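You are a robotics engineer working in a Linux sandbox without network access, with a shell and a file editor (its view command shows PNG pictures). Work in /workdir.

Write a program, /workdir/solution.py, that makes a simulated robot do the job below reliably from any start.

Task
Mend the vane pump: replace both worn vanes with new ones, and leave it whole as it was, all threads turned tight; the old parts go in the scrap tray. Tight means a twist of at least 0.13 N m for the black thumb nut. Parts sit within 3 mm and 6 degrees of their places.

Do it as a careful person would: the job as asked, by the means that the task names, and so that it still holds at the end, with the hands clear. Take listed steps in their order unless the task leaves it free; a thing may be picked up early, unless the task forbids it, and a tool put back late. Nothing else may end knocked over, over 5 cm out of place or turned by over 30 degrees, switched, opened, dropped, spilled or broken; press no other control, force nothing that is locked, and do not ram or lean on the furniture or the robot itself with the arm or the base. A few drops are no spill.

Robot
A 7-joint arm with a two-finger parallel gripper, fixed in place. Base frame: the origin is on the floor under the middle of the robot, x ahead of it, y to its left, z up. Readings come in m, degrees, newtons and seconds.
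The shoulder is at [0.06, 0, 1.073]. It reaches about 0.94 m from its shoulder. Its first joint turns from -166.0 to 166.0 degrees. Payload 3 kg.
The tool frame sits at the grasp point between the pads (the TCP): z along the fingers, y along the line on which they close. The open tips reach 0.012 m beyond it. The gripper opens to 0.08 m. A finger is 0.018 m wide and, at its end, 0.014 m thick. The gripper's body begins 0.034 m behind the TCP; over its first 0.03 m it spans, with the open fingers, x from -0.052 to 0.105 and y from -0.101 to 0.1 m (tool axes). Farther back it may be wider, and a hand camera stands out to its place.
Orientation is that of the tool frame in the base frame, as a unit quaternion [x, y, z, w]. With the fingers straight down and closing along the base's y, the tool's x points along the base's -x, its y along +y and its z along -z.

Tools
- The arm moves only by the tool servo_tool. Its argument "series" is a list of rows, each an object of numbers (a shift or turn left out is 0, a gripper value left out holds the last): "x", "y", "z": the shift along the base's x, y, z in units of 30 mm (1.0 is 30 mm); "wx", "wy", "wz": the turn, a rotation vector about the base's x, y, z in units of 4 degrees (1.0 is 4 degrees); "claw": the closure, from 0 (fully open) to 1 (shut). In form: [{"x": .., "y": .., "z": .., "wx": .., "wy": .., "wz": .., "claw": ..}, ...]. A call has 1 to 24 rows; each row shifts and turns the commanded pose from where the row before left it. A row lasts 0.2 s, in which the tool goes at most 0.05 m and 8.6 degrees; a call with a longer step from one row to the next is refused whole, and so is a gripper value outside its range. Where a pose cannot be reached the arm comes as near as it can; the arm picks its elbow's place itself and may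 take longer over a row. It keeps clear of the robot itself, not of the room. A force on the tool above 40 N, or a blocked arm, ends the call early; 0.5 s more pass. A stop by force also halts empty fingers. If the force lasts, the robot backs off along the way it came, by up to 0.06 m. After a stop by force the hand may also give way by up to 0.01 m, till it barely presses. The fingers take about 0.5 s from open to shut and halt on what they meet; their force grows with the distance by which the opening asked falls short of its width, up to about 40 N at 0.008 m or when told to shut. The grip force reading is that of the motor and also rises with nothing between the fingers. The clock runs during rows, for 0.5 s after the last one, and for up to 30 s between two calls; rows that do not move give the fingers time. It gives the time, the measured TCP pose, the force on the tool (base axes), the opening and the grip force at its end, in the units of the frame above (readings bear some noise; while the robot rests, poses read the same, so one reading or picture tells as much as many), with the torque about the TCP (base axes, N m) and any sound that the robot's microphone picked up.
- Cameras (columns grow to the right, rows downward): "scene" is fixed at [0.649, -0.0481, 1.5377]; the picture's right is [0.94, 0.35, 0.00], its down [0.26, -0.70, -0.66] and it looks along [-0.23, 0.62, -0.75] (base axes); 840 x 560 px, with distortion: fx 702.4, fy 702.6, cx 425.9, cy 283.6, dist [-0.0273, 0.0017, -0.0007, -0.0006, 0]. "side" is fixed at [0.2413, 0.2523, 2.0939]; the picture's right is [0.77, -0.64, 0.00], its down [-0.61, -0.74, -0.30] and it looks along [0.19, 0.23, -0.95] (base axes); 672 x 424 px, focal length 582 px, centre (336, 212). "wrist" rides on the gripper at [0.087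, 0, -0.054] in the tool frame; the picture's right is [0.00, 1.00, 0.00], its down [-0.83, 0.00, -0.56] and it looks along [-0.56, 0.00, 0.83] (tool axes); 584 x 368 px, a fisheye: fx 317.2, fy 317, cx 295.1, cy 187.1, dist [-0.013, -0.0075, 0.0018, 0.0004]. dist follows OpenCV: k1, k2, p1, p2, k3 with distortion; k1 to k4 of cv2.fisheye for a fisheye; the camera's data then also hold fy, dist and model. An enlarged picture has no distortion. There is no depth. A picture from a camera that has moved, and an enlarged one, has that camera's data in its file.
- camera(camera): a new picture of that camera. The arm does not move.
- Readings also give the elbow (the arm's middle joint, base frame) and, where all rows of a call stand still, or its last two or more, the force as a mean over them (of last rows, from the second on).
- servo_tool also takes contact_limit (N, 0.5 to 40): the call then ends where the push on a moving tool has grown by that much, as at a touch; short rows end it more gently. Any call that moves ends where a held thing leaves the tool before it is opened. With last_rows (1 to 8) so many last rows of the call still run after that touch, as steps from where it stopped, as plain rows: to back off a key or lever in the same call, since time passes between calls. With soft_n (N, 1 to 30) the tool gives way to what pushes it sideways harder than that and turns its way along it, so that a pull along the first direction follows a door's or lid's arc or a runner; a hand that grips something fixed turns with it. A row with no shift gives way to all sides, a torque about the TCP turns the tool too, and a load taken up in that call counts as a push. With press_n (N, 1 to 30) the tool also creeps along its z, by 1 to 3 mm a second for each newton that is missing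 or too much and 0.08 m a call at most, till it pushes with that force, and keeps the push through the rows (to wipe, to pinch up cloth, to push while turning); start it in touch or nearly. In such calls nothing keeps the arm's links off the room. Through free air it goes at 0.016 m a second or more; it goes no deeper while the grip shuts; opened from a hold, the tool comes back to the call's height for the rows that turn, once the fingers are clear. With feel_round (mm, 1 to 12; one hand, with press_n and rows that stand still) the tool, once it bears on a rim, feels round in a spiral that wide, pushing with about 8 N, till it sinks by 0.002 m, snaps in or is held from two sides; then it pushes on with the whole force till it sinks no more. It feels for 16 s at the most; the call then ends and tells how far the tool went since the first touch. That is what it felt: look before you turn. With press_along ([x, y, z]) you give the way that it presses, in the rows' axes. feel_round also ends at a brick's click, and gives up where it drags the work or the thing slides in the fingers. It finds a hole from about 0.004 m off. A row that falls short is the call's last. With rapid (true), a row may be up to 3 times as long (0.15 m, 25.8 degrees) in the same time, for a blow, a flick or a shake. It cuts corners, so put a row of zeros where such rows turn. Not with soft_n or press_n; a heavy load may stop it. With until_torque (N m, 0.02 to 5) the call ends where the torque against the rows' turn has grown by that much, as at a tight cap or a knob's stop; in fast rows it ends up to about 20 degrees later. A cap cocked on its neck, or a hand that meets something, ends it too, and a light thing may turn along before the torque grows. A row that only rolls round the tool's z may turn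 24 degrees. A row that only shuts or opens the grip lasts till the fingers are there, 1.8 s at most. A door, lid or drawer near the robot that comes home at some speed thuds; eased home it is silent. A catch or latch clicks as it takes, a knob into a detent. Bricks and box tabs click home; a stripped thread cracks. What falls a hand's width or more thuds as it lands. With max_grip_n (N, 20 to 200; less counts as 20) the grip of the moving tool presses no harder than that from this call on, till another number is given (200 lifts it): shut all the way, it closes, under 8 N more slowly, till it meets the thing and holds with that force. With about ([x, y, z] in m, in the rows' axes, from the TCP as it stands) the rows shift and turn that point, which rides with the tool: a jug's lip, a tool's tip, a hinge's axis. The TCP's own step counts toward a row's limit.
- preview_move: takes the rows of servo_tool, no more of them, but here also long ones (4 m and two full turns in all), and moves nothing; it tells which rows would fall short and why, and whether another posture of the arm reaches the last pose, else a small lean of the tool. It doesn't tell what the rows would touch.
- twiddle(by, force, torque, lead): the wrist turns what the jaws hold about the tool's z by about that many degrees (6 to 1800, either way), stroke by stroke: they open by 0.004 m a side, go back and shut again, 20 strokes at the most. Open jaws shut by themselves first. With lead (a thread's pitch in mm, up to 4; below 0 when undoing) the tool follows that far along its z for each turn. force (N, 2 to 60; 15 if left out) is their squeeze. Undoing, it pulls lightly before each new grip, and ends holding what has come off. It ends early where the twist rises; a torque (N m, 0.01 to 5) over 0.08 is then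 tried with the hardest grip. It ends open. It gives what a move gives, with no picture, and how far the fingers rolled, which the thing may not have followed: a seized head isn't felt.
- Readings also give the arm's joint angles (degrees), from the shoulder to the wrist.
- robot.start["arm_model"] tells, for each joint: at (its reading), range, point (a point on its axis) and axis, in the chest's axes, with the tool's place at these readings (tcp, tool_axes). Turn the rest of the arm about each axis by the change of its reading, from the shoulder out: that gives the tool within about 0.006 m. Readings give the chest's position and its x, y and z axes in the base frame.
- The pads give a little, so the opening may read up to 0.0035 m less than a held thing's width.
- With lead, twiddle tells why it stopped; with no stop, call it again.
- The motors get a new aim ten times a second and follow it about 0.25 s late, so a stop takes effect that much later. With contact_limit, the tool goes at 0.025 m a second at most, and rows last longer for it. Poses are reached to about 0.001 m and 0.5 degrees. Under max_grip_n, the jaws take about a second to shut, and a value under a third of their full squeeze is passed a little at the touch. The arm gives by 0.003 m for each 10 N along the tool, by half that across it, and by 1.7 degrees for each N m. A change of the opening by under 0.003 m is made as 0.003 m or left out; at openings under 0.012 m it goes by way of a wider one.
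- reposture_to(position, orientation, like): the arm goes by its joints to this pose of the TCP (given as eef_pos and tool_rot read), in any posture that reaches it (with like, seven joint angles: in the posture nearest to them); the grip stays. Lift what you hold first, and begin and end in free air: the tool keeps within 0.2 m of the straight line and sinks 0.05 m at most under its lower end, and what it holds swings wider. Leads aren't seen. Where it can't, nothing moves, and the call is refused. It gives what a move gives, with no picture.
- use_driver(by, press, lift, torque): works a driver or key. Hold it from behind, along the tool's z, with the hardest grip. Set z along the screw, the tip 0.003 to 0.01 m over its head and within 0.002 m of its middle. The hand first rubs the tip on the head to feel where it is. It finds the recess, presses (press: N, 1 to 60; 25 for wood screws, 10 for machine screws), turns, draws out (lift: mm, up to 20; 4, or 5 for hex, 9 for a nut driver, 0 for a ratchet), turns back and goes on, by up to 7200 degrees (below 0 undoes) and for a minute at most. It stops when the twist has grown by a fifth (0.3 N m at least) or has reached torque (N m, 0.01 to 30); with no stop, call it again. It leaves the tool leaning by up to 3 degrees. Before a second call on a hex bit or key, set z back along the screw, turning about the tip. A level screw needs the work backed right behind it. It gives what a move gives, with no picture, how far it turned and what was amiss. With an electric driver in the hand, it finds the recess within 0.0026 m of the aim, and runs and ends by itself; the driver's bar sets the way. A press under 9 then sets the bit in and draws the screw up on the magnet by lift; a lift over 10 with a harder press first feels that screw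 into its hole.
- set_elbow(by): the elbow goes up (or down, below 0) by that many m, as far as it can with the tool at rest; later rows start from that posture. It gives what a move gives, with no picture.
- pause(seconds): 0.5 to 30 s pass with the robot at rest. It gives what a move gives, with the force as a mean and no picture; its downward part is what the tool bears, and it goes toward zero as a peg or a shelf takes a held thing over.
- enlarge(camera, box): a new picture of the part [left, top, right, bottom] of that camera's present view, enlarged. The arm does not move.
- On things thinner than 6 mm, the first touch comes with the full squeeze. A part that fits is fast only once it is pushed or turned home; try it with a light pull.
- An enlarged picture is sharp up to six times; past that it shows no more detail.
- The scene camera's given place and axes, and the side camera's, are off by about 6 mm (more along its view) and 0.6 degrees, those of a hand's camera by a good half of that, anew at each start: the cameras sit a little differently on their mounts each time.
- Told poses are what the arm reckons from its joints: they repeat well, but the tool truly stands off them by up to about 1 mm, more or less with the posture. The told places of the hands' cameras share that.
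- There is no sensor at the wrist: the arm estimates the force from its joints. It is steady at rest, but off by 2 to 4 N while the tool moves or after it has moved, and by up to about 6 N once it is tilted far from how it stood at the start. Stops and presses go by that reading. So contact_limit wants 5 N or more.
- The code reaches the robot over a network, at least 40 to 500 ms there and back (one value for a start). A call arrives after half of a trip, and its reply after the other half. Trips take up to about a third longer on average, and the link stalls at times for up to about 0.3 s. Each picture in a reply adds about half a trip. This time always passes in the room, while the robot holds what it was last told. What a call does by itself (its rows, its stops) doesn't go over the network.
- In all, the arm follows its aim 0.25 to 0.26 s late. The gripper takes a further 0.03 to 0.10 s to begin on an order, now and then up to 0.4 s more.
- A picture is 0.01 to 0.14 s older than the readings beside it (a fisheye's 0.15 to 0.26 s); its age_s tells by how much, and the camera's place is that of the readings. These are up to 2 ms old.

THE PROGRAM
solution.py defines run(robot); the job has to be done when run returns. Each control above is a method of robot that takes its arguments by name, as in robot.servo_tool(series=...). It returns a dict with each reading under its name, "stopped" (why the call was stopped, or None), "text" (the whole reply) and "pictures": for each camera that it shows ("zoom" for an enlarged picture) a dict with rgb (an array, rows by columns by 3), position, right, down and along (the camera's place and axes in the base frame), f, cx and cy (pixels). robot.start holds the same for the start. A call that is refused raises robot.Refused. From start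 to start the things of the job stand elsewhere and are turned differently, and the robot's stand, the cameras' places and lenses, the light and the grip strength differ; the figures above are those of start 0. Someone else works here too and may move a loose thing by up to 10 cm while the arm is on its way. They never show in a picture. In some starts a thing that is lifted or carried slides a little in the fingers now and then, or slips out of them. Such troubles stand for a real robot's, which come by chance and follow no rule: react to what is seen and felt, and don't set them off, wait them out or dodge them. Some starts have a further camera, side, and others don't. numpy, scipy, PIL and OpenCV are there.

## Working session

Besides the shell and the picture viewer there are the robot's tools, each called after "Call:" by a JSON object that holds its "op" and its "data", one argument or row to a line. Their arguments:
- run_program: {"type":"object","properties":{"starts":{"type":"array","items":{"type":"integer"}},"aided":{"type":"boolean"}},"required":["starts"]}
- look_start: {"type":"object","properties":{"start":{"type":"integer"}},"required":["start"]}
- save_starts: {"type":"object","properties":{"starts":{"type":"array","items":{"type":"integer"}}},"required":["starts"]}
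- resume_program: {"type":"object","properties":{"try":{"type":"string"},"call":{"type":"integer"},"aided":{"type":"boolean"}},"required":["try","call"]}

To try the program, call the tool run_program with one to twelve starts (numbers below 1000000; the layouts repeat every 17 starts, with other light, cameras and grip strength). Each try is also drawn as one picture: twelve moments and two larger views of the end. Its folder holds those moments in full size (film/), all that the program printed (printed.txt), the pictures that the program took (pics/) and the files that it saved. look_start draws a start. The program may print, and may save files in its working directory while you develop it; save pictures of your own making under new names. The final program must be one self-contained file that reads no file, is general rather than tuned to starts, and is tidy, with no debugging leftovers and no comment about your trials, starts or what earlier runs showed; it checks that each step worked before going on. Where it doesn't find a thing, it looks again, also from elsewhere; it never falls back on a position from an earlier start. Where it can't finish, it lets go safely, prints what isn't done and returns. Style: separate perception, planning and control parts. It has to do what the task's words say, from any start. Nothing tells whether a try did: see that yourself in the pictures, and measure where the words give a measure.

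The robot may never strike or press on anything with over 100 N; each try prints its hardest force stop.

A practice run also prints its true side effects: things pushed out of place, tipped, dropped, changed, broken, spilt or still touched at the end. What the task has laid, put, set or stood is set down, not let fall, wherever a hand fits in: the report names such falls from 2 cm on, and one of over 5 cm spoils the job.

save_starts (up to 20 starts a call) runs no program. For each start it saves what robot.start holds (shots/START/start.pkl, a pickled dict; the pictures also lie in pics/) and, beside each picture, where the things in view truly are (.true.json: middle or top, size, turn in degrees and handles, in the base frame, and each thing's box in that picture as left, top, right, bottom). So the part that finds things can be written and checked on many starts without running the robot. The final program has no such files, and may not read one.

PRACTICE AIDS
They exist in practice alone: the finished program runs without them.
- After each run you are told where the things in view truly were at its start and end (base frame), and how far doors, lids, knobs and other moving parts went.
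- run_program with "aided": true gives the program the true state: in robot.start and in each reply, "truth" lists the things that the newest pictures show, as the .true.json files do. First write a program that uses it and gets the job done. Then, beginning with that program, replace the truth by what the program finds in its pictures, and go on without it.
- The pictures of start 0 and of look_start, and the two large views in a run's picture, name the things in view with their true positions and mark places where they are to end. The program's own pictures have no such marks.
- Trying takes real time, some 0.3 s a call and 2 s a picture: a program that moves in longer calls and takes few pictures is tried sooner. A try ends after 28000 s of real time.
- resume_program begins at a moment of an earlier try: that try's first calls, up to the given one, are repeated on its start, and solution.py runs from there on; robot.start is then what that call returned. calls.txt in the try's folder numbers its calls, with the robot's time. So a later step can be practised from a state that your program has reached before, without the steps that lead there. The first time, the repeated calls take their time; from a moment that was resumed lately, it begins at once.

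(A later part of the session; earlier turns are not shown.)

View /workdir/tmp/m0.png

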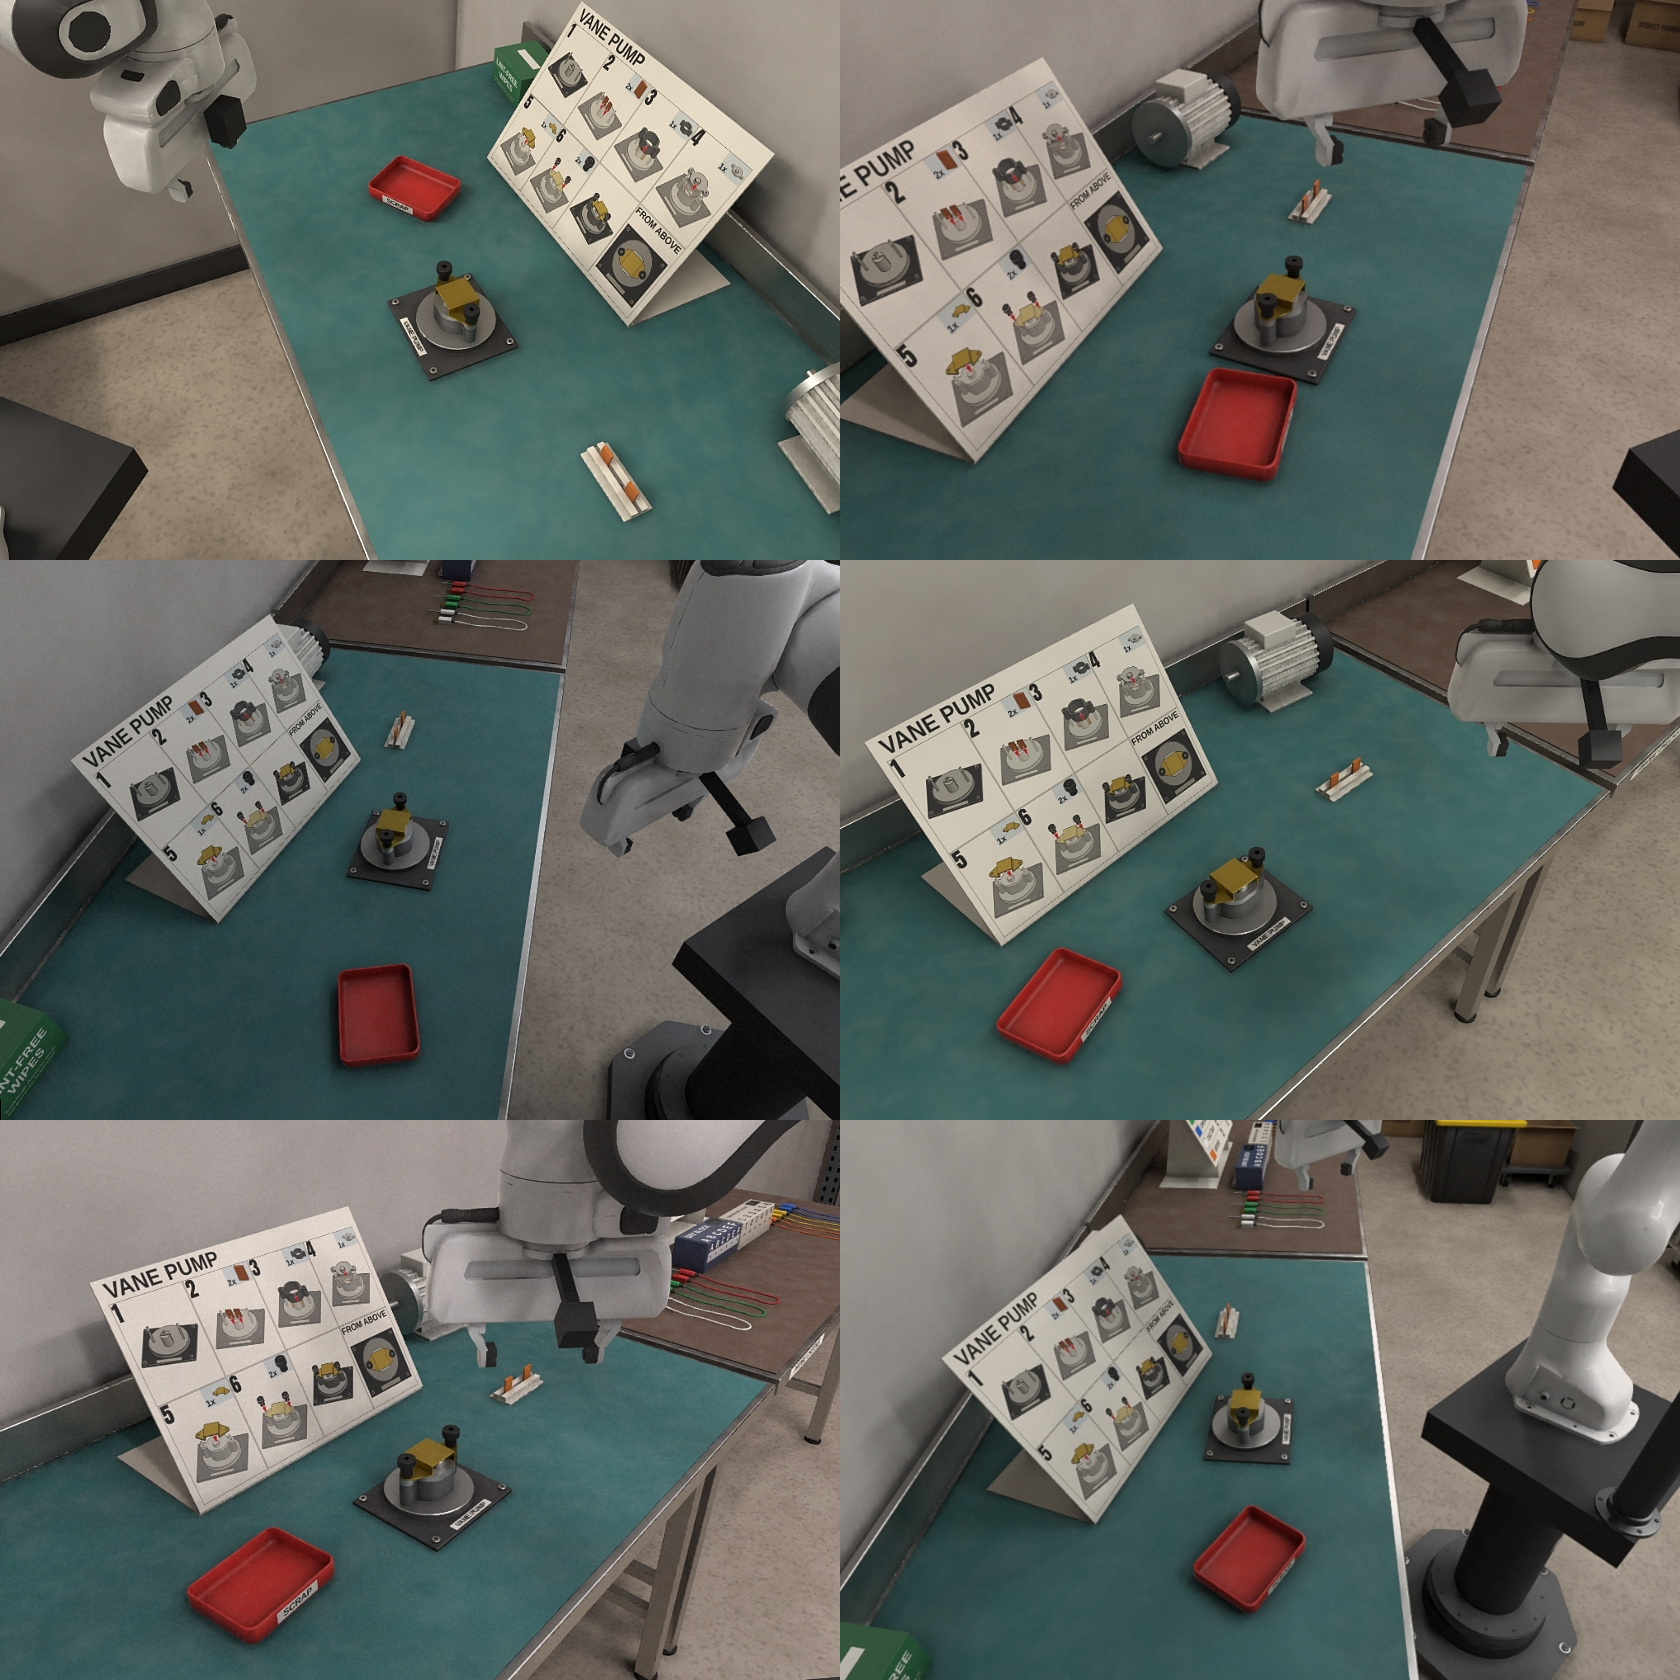

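View /workdir/tmp/m1.png

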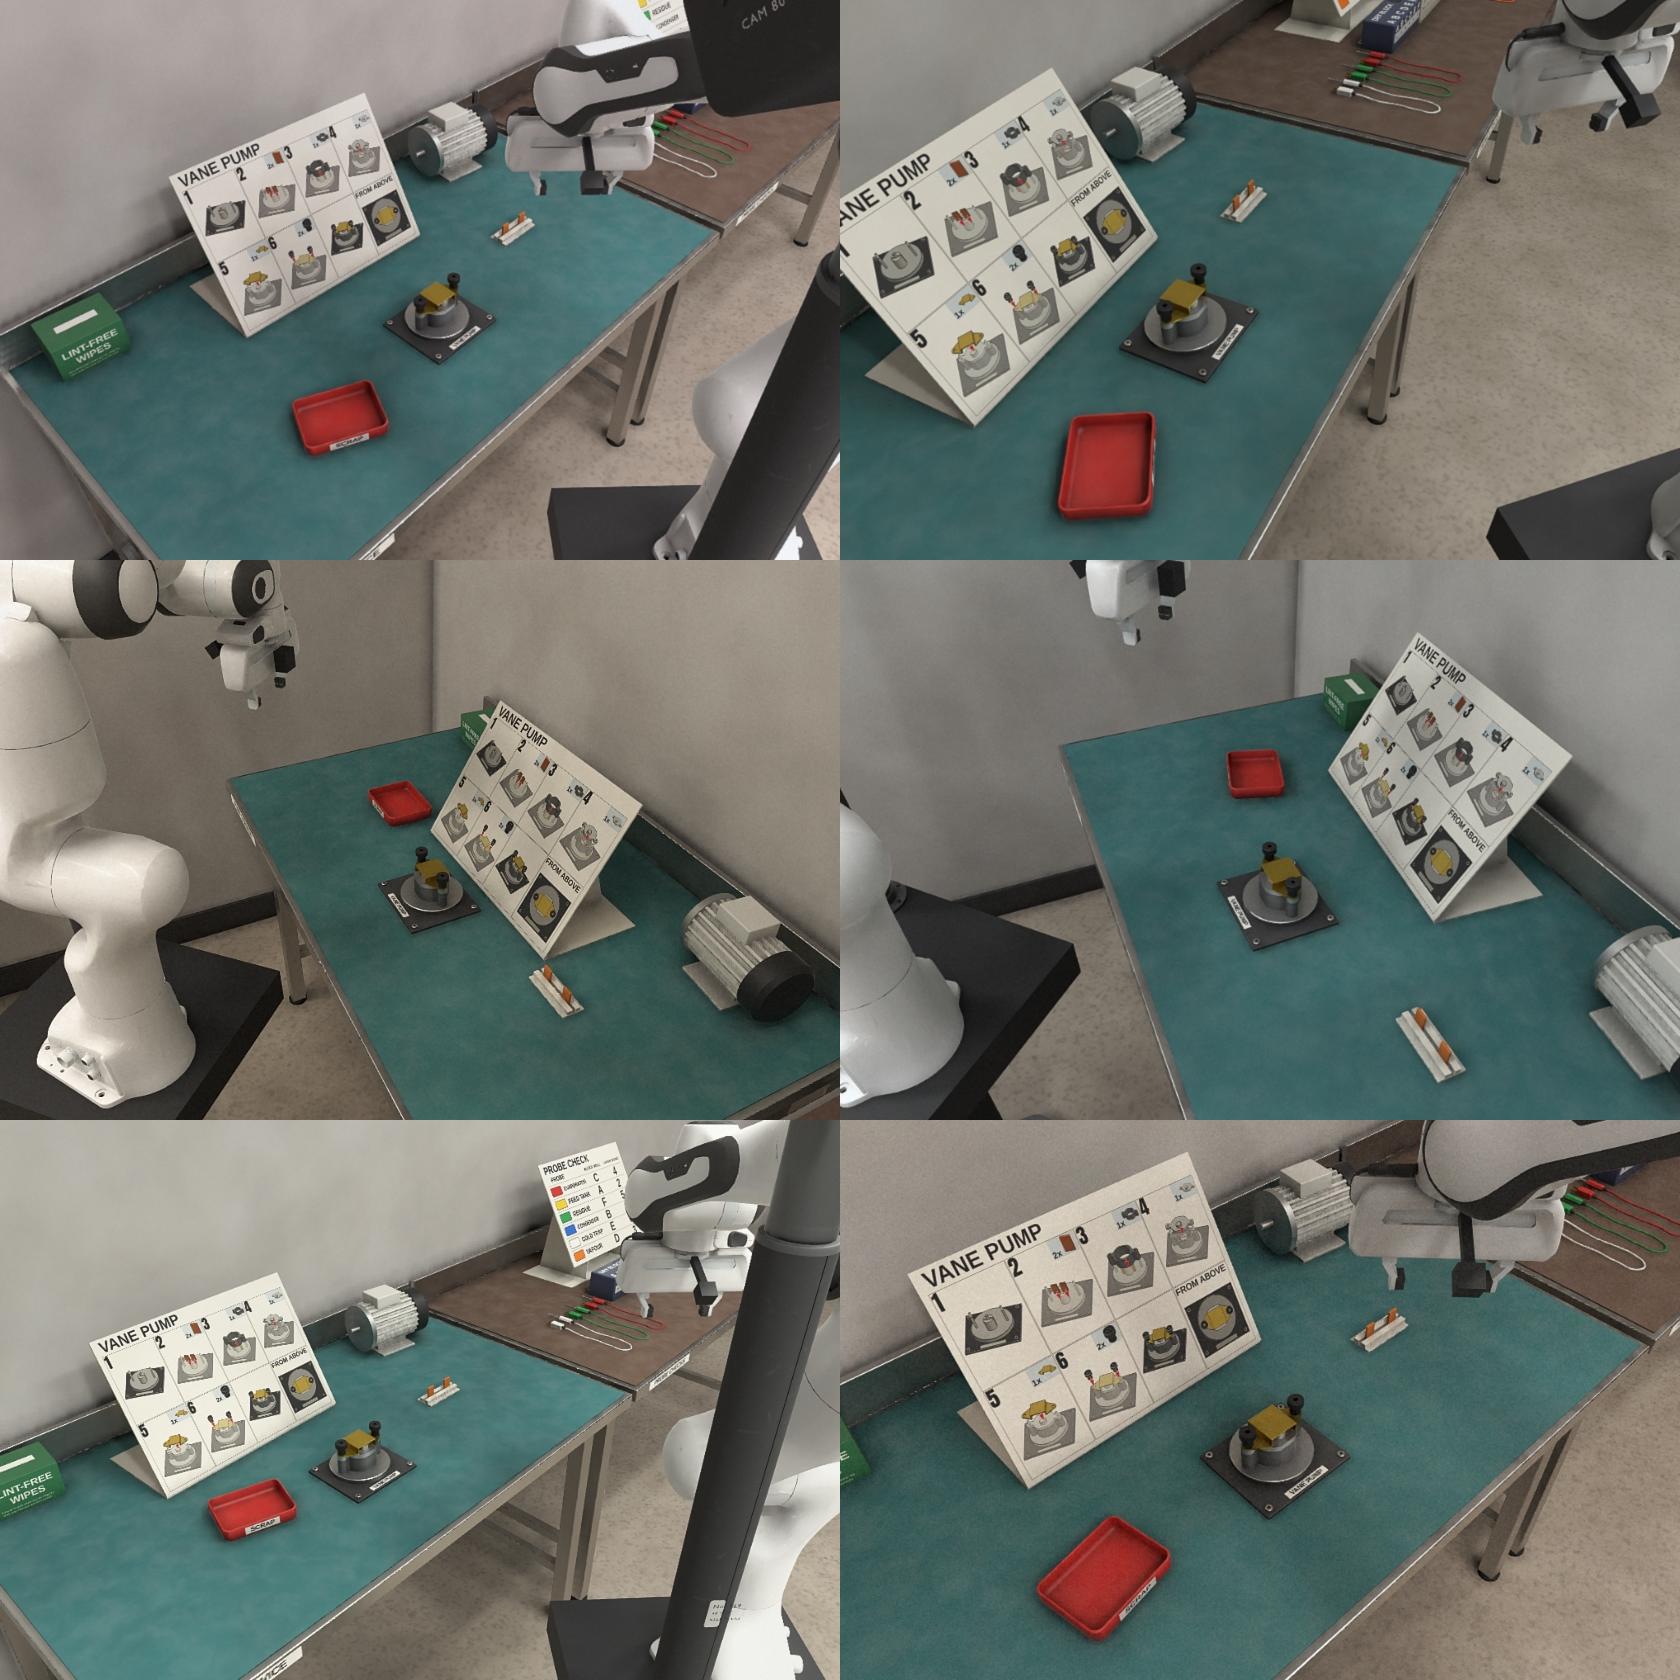

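View /workdir/tmp/m2.png

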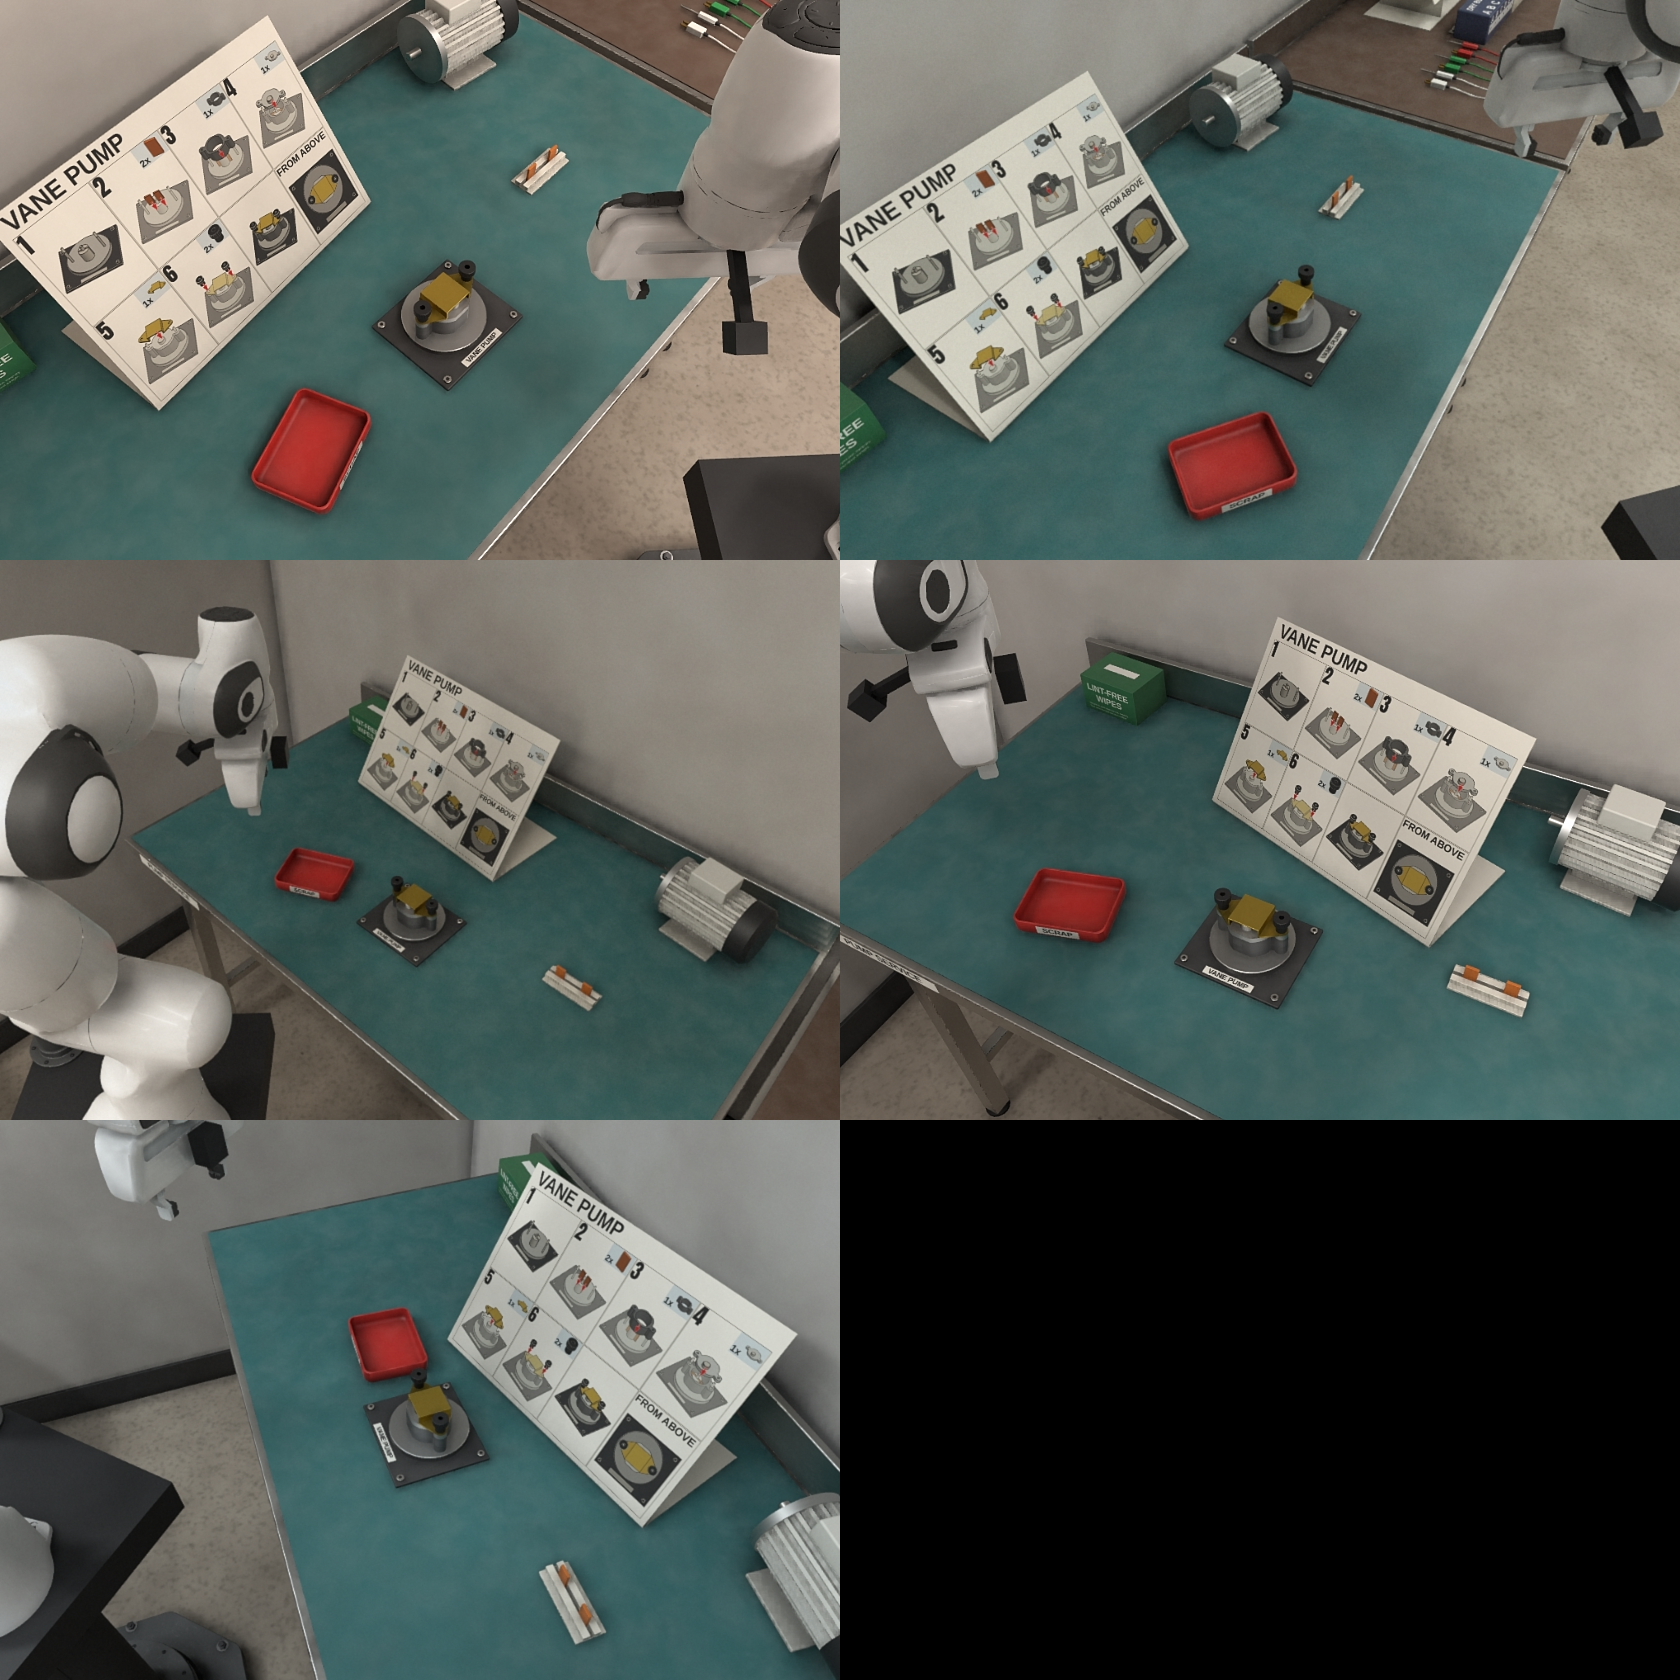

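```bash
cd /workdir; mkdir -p dev; cat > dev/base.py <<'EOF'
import numpy as np, cv2, pickle, time, os
from scipy.spatial.transform import Rotation as Rot

def down(yaw_deg, pitch=0.0):
    """tool rotation: fingers down, turned by yaw about base z; pitch about the tool's y"""
    R0 = np.array([[-1., 0, 0], [0, 1, 0], [0, 0, -1]])
    return Rot.from_euler('z', yaw_deg, degrees=True).as_matrix() @ R0 @ Rot.from_euler('y', pitch, degrees=True).as_matrix()

class Arm:
    def __init__(s, robot):
        s.r = robot; s.last = robot.start
        s.p = np.array(robot.start['eef_pos']); s.R = Rot.from_quat(robot.start['tool_rot']).as_matrix()
        s.n = 0
    def note(s, o, tag=''):
        s.last = o
        print(tag, '|', ' ; '.join(l for l in o['text'].split('\n') if not l.startswith(('chest', 'elbow'))), '| stopped', o['stopped'], '| pics', list(o.get('pictures', {})))
        return o
    def sync(s):
        s.p = np.array(s.last['eef_pos']); s.R = Rot.from_quat(s.last['tool_rot']).as_matrix()
    def move(s, p=None, R=None, claw=None, step=0.03, rstep=8.0, hold=0, tag='move', **kw):
        s.sync()
        p = s.p if p is None else np.array(p, float); R = s.R if R is None else R
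        d = p - s.p; w = Rot.from_matrix(R @ s.R.T).as_rotvec(degrees=True)
        n = max(1, int(np.ceil(max(np.linalg.norm(d) / step, np.linalg.norm(w) / rstep))))
        rows = []
        for i in range(n):
            row = dict(x=d[0] / n / .03, y=d[1] / n / .03, z=d[2] / n / .03, wx=w[0] / n / 4, wy=w[1] / n / 4, wz=w[2] / n / 4)
            row = {k: float(v) for k, v in row.items()}
            if claw is not None: row['claw'] = claw
            rows.append(row)
        rows += [dict(x=0.)] * hold
        while rows:
            o = s.note(s.r.servo_tool(series=rows[:24], **kw), tag); rows = rows[24:]
            if o['stopped']: break
        return o
EOF
cat > dev/e1.py <<'EOF'
def run(robot):
    print(os.getcwd(), os.listdir('.'))
    print([m for m in dir(robot) if not m.startswith('_')])
    a = Arm(robot)
    print(robot.start.get('truth'))
    for box in ([10,100,200,260],[150,60,340,220],[70,210,260,370],[200,150,390,310],[340,270,500,410],[460,180,560,260]):
        o = robot.enlarge(camera='scene', box=box)
        print(o['text'], {k:(v if k!='rgb' else v.shape) for k,v in o['pictures']['zoom'].items()})
    c = np.array([0.513,0.513,0.80])
    R = down(45)
    a.move([c[0],c[1],0.95], R, hold=2)
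    o = a.move([c[0],c[1],0.86], R, hold=2)
    o = robot.camera(camera='wrist'); print(o['text'])
    o = robot.enlarge(camera='wrist', box=[195,100,395,260]); print(o['text'], {k:(v if k!='rgb' else v.shape) for k,v in o['pictures']['zoom'].items()})
    pickle.dump(o, open('last.pkl','wb'))
    a.move([0.774,0.35,0.88], R, hold=2)
    a.move([0.774,0.35,0.81], R, hold=2)
    o = robot.enlarge(camera='wrist', box=[195,100,395,260])
EOF
cat dev/base.py dev/e1.py > solution.py
```

```text
(no output)
```

Call:
{"op": "run_program", "data": {
  "starts": [3],
  "aided": true
}}

```text
start 3: the program ran to its end; ended at 12 s after 13 calls; force stops 0; side effects: none; picture: runs/002_start3/film.png
truly, at the start (base frame, m): stator ring middle [0.513, 0.513, 0.771], turned -45.0 degrees; end cover middle [0.513, 0.513, 0.795], turned -45.0 degrees; oil baffle middle [0.513, 0.513, 0.801], turned -45.0 degrees; new vane middle [0.756, 0.368, 0.759], turned -45.0 degrees; new vane middle [0.793, 0.332, 0.759], turned -45.0 degrees; black thumb nut middle [0.483, 0.542, 0.808], turned -45.0 degrees; black thumb nut middle [0.542, 0.483, 0.808], turned -45.0 degrees; scrap tray top [0.349, 0.715, 0.744], turned -24.0 degrees
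truly, at the end (base frame, m): stator ring middle [0.513, 0.513, 0.771], turned -45.0 degrees; end cover middle [0.513, 0.513, 0.795], turned -45.0 degrees; oil baffle middle [0.513, 0.513, 0.801], turned -45.0 degrees; new vane middle [0.756, 0.368, 0.759], turned -45.0 degrees; new vane middle [0.793, 0.332, 0.759], turned -45.0 degrees; black thumb nut middle [0.483, 0.542, 0.808], turned -45.0 degrees; black thumb nut middle [0.542, 0.483, 0.808], turned -45.0 degrees; scrap tray top [0.349, 0.715, 0.744], turned -24.0 degrees; pump motor middle [1.037, 0.469, 0.81], turned -51.0 degrees; vane pump leaflet middle [0.663, 0.759, 0.873], turned -39.0 degrees
5.9, 'cx': 881.4, 'cy': 471.0, 'age_s': 0.059, 'rgb': (564, 840, 3)}
4.03 times; it has an f, cx and cy of its own {'position': array([-0.1245,  0.4556,  1.524 ]), 'right': array([ 0.0236, -0.9997,  0.    ]), 'down': array([-0.7235, -0.0171, -0.6901]), 'along': array([ 0.6899,  0.0163, -0.7237]), 'f': 2982.9, 'cx': 443.7, 'cy': 54.6, 'age_s': 0.079, 'rgb': (564, 840, 3)}
7.04 times; it has an f, cx and cy of its own {'position': array([-0.1245,  0.4556,  1.524 ]), 'right': array([ 0.0236, -0.9997,  0.    ]), 'down': array([-0.7235, -0.0171, -0.6901]), 'along': array([ 0.6899,  0.0163, -0.7237]), 'f': 5214.6, 'cx': -172.9, 'cy': 730.2, 'age_s': 0.043, 'rgb': (564, 840, 3)}
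move | t: 4.8 ; eef_pos: [0.5126, 0.5128, 0.9495] ; tool_rot: [-0.383, 0.924, 0.001, 0.0] ; contact_force: [-0.6, -0.5, 0.9] ; mean force: [-0.52, -0.95, 1.0] ; ft_torque: [0.09, 0.0, 0.07] ; finger_gap: 0.08 ; grasp_force: 0.0 ; joint angles: [28.4, 32.9, 24.2, 93.2, -15.2, 57.1, 12.4] ; joints allow a turn about the tool's z of: [120.0, -240.0] | stopped None | pics []
move | t: 6.4 ; eef_pos: [0.5124, 0.5131, 0.8605] ; tool_rot: [-0.383, 0.924, 0.001, 0.0] ; contact_force: [-1.9, -0.1, -0.1] ; mean force: [-1.42, -0.55, -0.08] ; ft_torque: [-0.07, -0.09, 0.03] ; finger_gap: 0.08 ; grasp_force: 0.0 ; joint angles: [30.2, 40.4, 21.5, 94.7, -18.4, 48.3, 14.2] ; joints allow a turn about the tool's z of: [140.0, -240.0] | stopped None | pics []
taken
2.74 times; it has an f, cx and cy of its own {'position': array([0.4509, 0.4523, 0.9135]), 'right': array([-0.7083,  0.706 ,  0.0028]), 'down': array([0.5846, 0.5843, 0.563 ]), 'along': array([ 0.3958,  0.4004, -0.8265]), 'f': 869.1, 'cx': 292.2, 'cy': 313.3, 'age_s': 0.181, 'rgb': (584, 584, 3)}
move | t: 10.1 ; eef_pos: [0.7749, 0.3499, 0.8799] ; tool_rot: [-0.383, 0.924, -0.002, 0.001] ; contact_force: [-2.1, -0.4, 0.5] ; mean force: [-1.39, -1.22, 1.0] ; ft_torque: [0.1, -0.12, 0.07] ; finger_gap: 0.08 ; grasp_force: 0.0 ; joint angles: [18.6, 63.9, 16.2, 47.3, -15.8, 70.3, -13.9] ; joints allow a turn about the tool's z of: [140.0, -200.0] | stopped None | pics []
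move | t: 11.8 ; eef_pos: [0.7729, 0.3504, 0.8098] ; tool_rot: [-0.383, 0.924, 0.001, 0.0] ; contact_force: [-1.7, -0.7, 1.3] ; mean force: [-1.28, -1.14, 0.98] ; ft_torque: [0.14, -0.17, -0.07] ; finger_gap: 0.08 ; grasp_force: 0.1 ; joint angles: [19.0, 70.1, 15.4, 46.2, -15.8, 65.3, -14.0] ; joints allow a turn about the tool's z of: [140.0, -200.0] | stopped None | pics []
```

```bash
cd /workdir; ls -R runs | head -70; head -c 3000 runs/002_start3/printed.txt; cat runs/002_start3/calls.txt
```

```text
runs:
002_start3

runs/002_start3:
calls.txt
film
film.png
last.pkl
pics
printed.txt
solution.py

runs/002_start3/film:
00_0s.png
01_0s.png
02_6s.png
03_6s.png
04_6s.png
05_6s.png
06_12s.png
07_12s.png
08_12s.png
09_12s.png
10_12s.png
11_12s.png

runs/002_start3/pics:
000_scene.json
000_scene.png
000_side.json
000_side.png
000_wrist.json
000_wrist.png
001_zoom.json
001_zoom.png
002_zoom.json
002_zoom.png
003_zoom.json
003_zoom.png
004_zoom.json
004_zoom.png
005_zoom.json
005_zoom.png
006_zoom.json
006_zoom.png
010_wrist.json
010_wrist.png
011_zoom.json
011_zoom.png
015_zoom.json
015_zoom.png
/workdir/runs/002_start3 ['.link', 'solution.py', 'printed.txt', 'pics']
['Refused', 'start']
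[{'name': 'stator ring', 'centre': [0.513, 0.513, 0.771], 'size': [0.102, 0.059, 0.03], 'yaw': -45.0, 'tilt': 0, 'foot_top_z': [0.756, 0.786]}, {'name': 'end cover', 'centre': [0.513, 0.513, 0.795], 'size': [0.102, 0.059, 0.018], 'yaw': -45.0, 'tilt': 0, 'foot_top_z': [0.786, 0.804]}, {'name': 'oil baffle', 'centre': [0.513, 0.513, 0.801], 'size': [0.102, 0.046, 0.014], 'yaw': -45.0, 'tilt': 0, 'foot_top_z': [0.794, 0.808]}, {'name': 'new vane', 'centre': [0.756, 0.368, 0.759], 'size': [0.017, 0.004, 0.029], 'yaw': -45.0, 'tilt': 0, 'foot_top_z': [0.744, 0.773]}, {'name': 'new vane', 'centre': [0.793, 0.332, 0.759], 'size': [0.017, 0.004, 0.029], 'yaw': -45.0, 'tilt': 0, 'foot_top_z': [0.744, 0.773]}, {'name': 'black thumb nut', 'centre': [0.483, 0.542, 0.808], 'size': [0.022, 0.022, 0.024], 'yaw': -45.0, 'tilt': 0, 'foot_top_z': [0.796, 0.82]}, {'name': 'black thumb nut', 'centre': [0.542, 0.483, 0.808], 'size': [0.022, 0.022, 0.024], 'yaw': -45.0, 'tilt': 0, 'foot_top_z': [0.796, 0.82]}, {'name': 'scrap tray', 'top': [0.349, 0.715, 0.744], 'size': [0.124, 0.094], 'yaw': -24.0}]
3.49 times; it has an f, cx and cy of its own {'position': array([-0.1245,  0.4556,  1.524 ]), 'right': array([ 0.0236, -0.9997,  0.    ]), 'down': array([-0.7235, -0.0171, -0.6901]), 'along': array([ 0.6899,  0.0163, -0.7237]), 'f': 2588.6, 'cx': 1514.6, 'cy': 646.6, 'age_s': 0.055, 'rgb': (564, 840, 3)}
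3.50 times; it has an f, cx and cy of its own {'position': array([-0.1245,  0.4556,  1.524 ]), 'right': array([ 0.0236, -0.9997,  0.    ]), 'down': array([-0.7235, -0.0171, -0.6901]), 'along': array([ 0.6899,  0.0163, -0.7237]), 'f': 2595.3, 'cx': 1056.2, 'cy': 787.1, 'age_s': 0.075, 'rgb': (564, 840, 3)}
3.51 times; it has an f, cx and cy of its own {'position': array([-0.1245,  0.4556,  1.524 ]), 'right': array([ 0.0236, -0.9997,  0.    ]), 'down': array([-0.7235, -0.0171, -0.6901]), 'along': array([ 0.6899,  0.0163, -0.7237]), 'f': 2597.9, 'cx': 1339.0, 'cy': 259.0, 'age_s': 0.039, 'rgb': (564, 840, 3)}
3.52 times; it has an f, cx and cy of its own {'position': array([-0.1245,  0.4556,  1.524 ]), 'right': array([ 0.0236, -0.9997,  0.    ]), 'down': array([-0.7235, -0.0171, -0.6901]), 'along': array([ 0.6899,  0.0163, -0.7237]), 'f': 2605.9, 'cx': 881.4, 'cy': 471.0, 'age_s': 0.059, 'rgb': (564, 840, 3)}
4.03 times; it has an f, cx and cy of its own {'position': array([-0.1245,  0.4556,  1.524 ]), 'right': array([ 0.0236, -0.9997,  0.    ]), 'down': array([-0.7235, -0.0171, -0.6901]), 'along': array([ 0.6899,  0.0163, -0.7237]), 'f': 2982.9, 'cx': 443.7, 'cy': 54.6, 'age_s': 0.079, 'rgb': (564, 840, 3)}
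7.04 times; it has an f, cx and cy of its own {'position': array([-0.1245,  0.4556,  1.524 ]), 'right': array([ 0.0236, -0.9997,  0.    ]), 'down': array([-0.7235, -0.0171, -0.6901]), 'along': array([ 0.6899,  0.0163, -0.7237]), 'f': 5214.6, 'cx': -172.9, 'cy': 730.2, 'age_s':1 0.1 s enlarge
2 0.3 s enlarge
3 0.6 s enlarge
4 0.8 s enlarge
5 1.0 s enlarge
6 1.2 s enlarge
7 4.8 s servo_tool
8 6.4 s servo_tool
9 6.6 s camera
10 6.8 s enlarge
11 10.1 s servo_tool
12 11.8 s servo_tool
13 11.9 s enlarge
```

```bash
cd /workdir; python3 -c "
import cv2,numpy as np
d='runs/002_start3/pics/'
ims=[cv2.imread(d+f'00{i}_zoom.png') for i in range(1,7)]
cv2.imwrite('tmp/a.png',np.vstack([np.hstack(ims[0:2]),np.hstack(ims[2:4]),np.hstack(ims[4:6])]))
w=cv2.imread(d+'010_wrist.png'); w=cv2.resize(w,None,fx=2,fy=2,interpolation=cv2.INTER_CUBIC)
cv2.imwrite('tmp/b.png',np.vstack([w,np.hstack([cv2.imread(d+'011_zoom.png'),cv2.imread(d+'015_zoom.png')])]))
"
```

```text
(no output)
```

View /workdir/tmp/a.png

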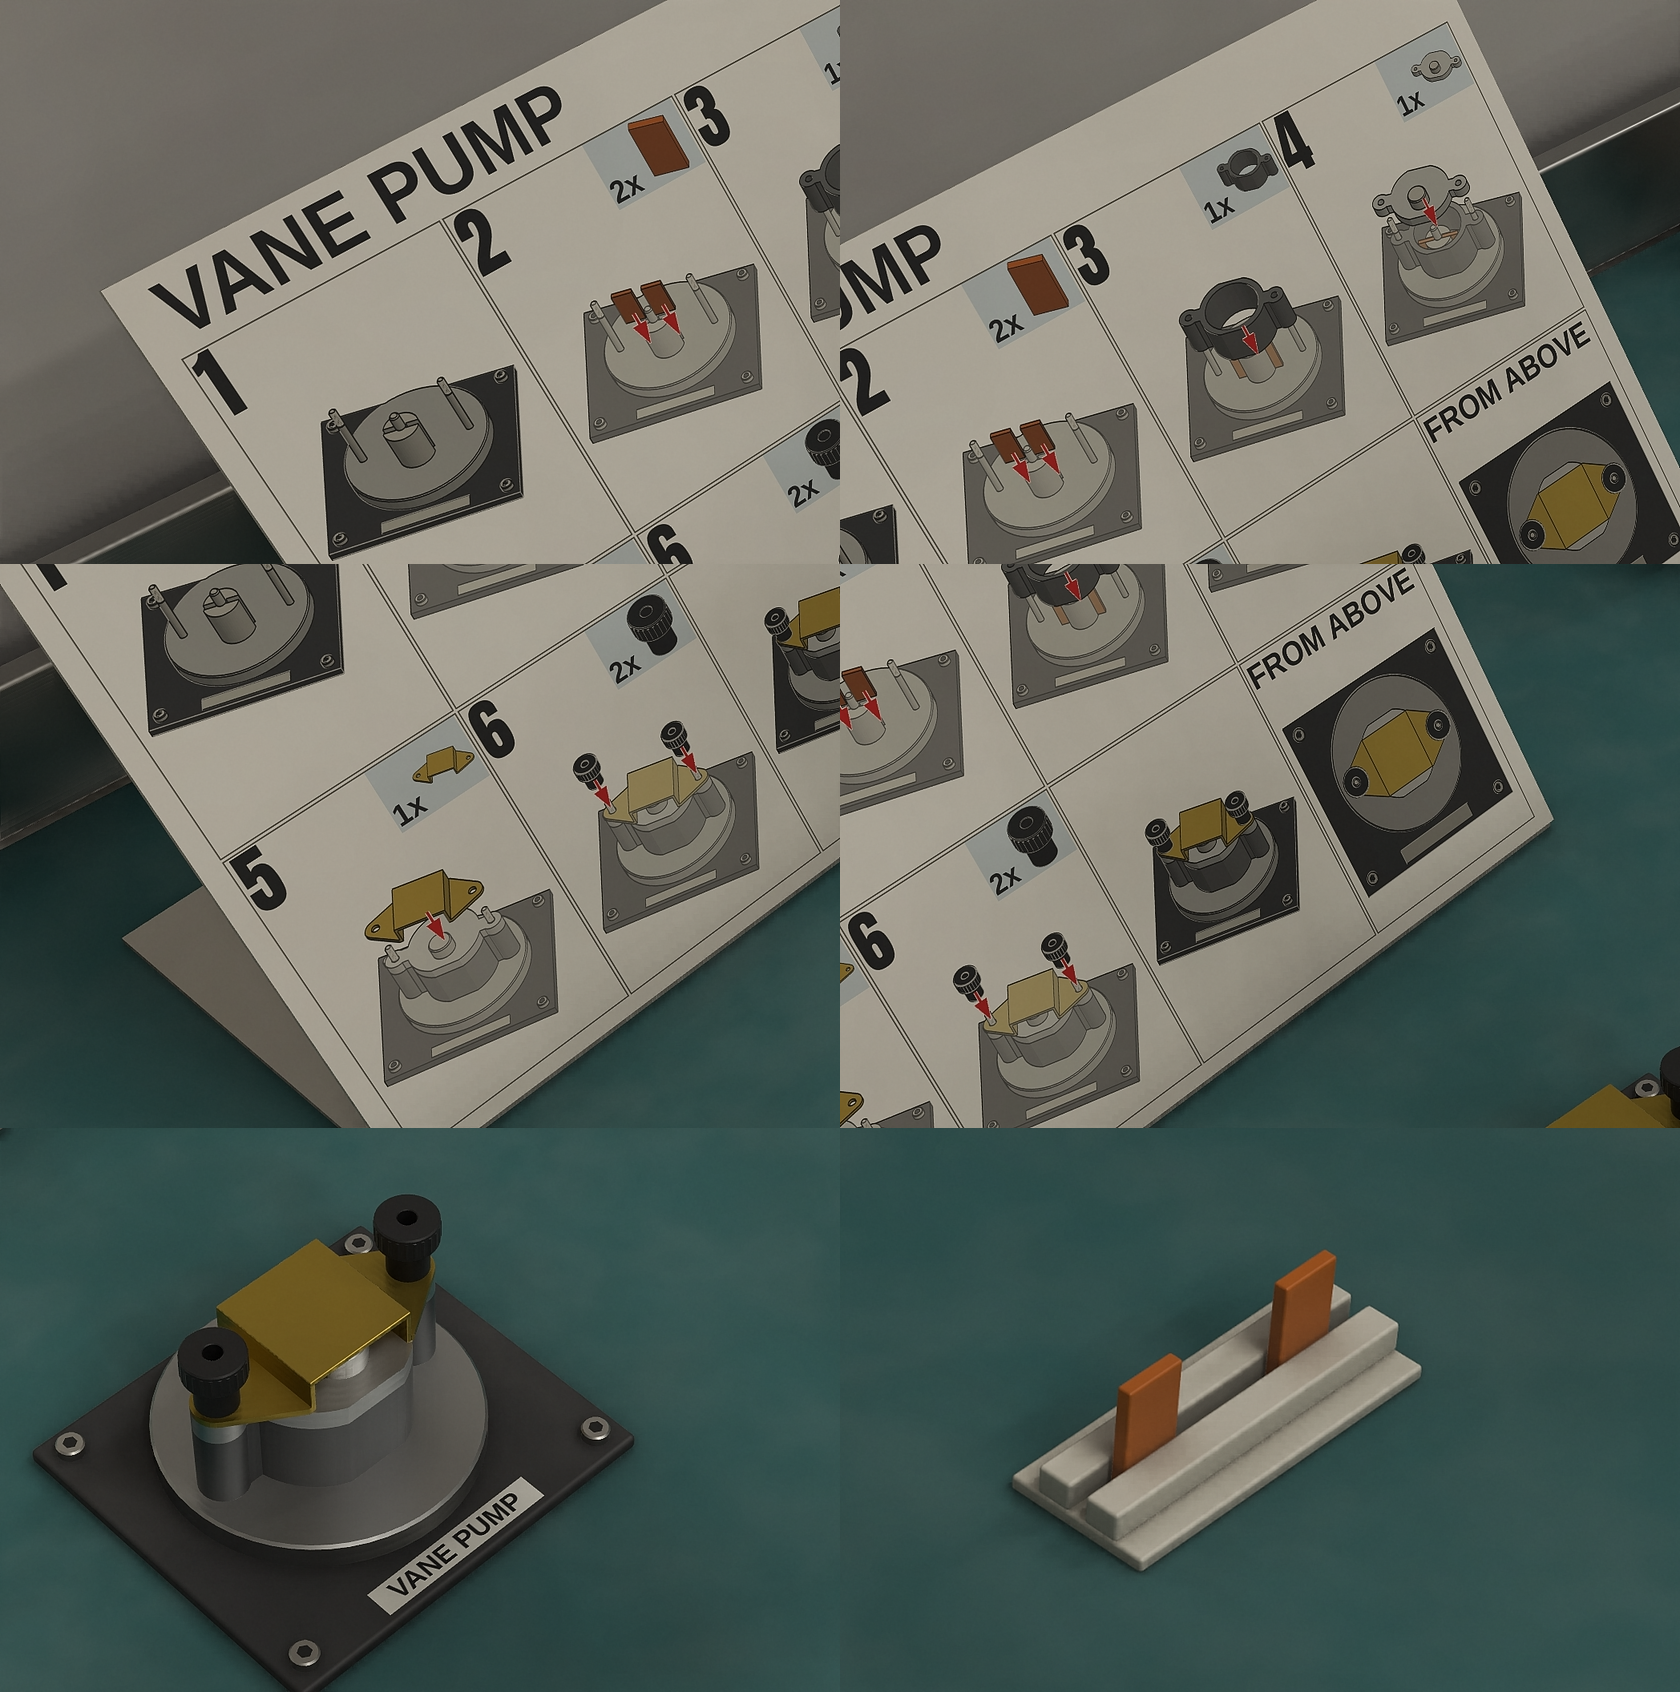

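View /workdir/tmp/b.png

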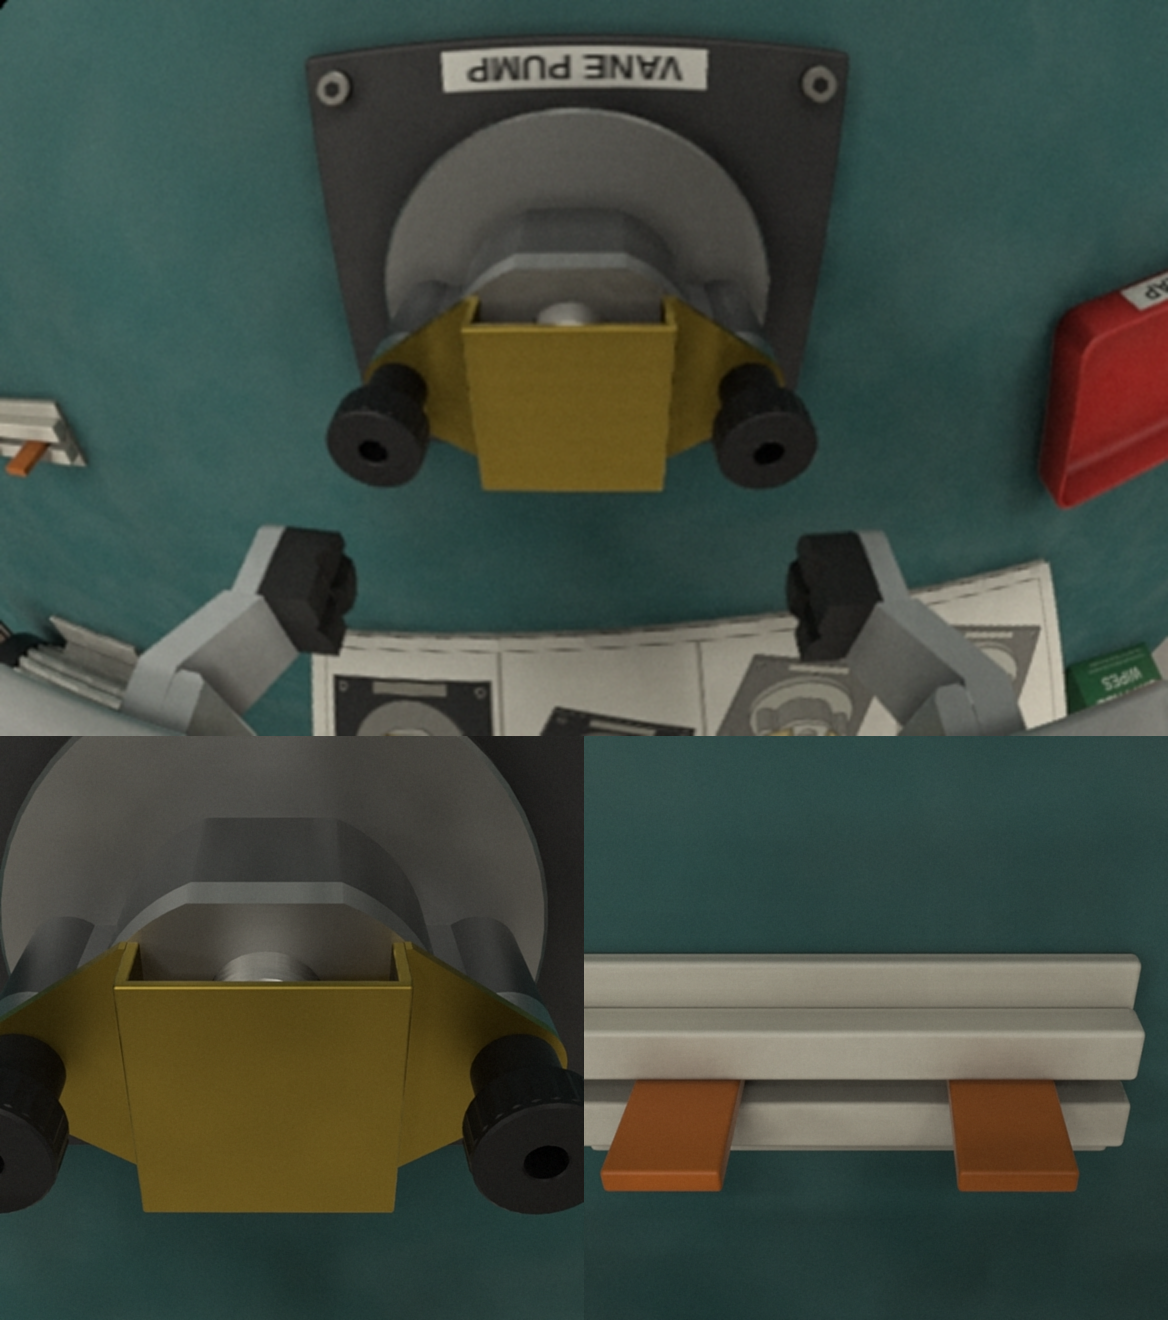

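```bash
cd /workdir; cat > dev/e2.py <<'EOF'
def run(robot):
    a = Arm(robot)
    c = np.array([0.51265,0.51265,0.0]); u=np.array([.7071,-.7071,0]); v=np.array([.7071,.7071,0]); Z=np.array([0,0,1.])
    R = down(135)
    n = c+u*0.042
    a.move(n+Z*0.95, R, hold=2)
    robot.enlarge(camera='wrist', box=[100,200,260,360])
    robot.enlarge(camera='wrist', box=[340,200,500,360])
    a.move(claw=1.0, hold=4)
    robot.enlarge(camera='wrist', box=[215,200,375,360])
    a.move(n+Z*0.85, R, claw=0.55, hold=2)
    robot.enlarge(camera='wrist', box=[195,140,395,340])
    a.move(n+Z*0.822, R, step=0.01, hold=2)
    robot.enlarge(camera='wrist', box=[195,140,395,340])
    robot.enlarge(camera='scene', box=[340,250,500,400])
    for k in range(4):
        o = a.note(robot.twiddle(by=-1800, lead=-1.0, force=20, torque=0.5), 'twiddle')
        o2 = robot.enlarge(camera='scene', box=[340,250,500,400])
        print([t for t in o2['truth'] if 'nut' in t['name']])
        if o['finger_gap']<0.023: break
EOF
cat dev/base.py dev/e2.py > solution.py
```

```text
(no output)
```

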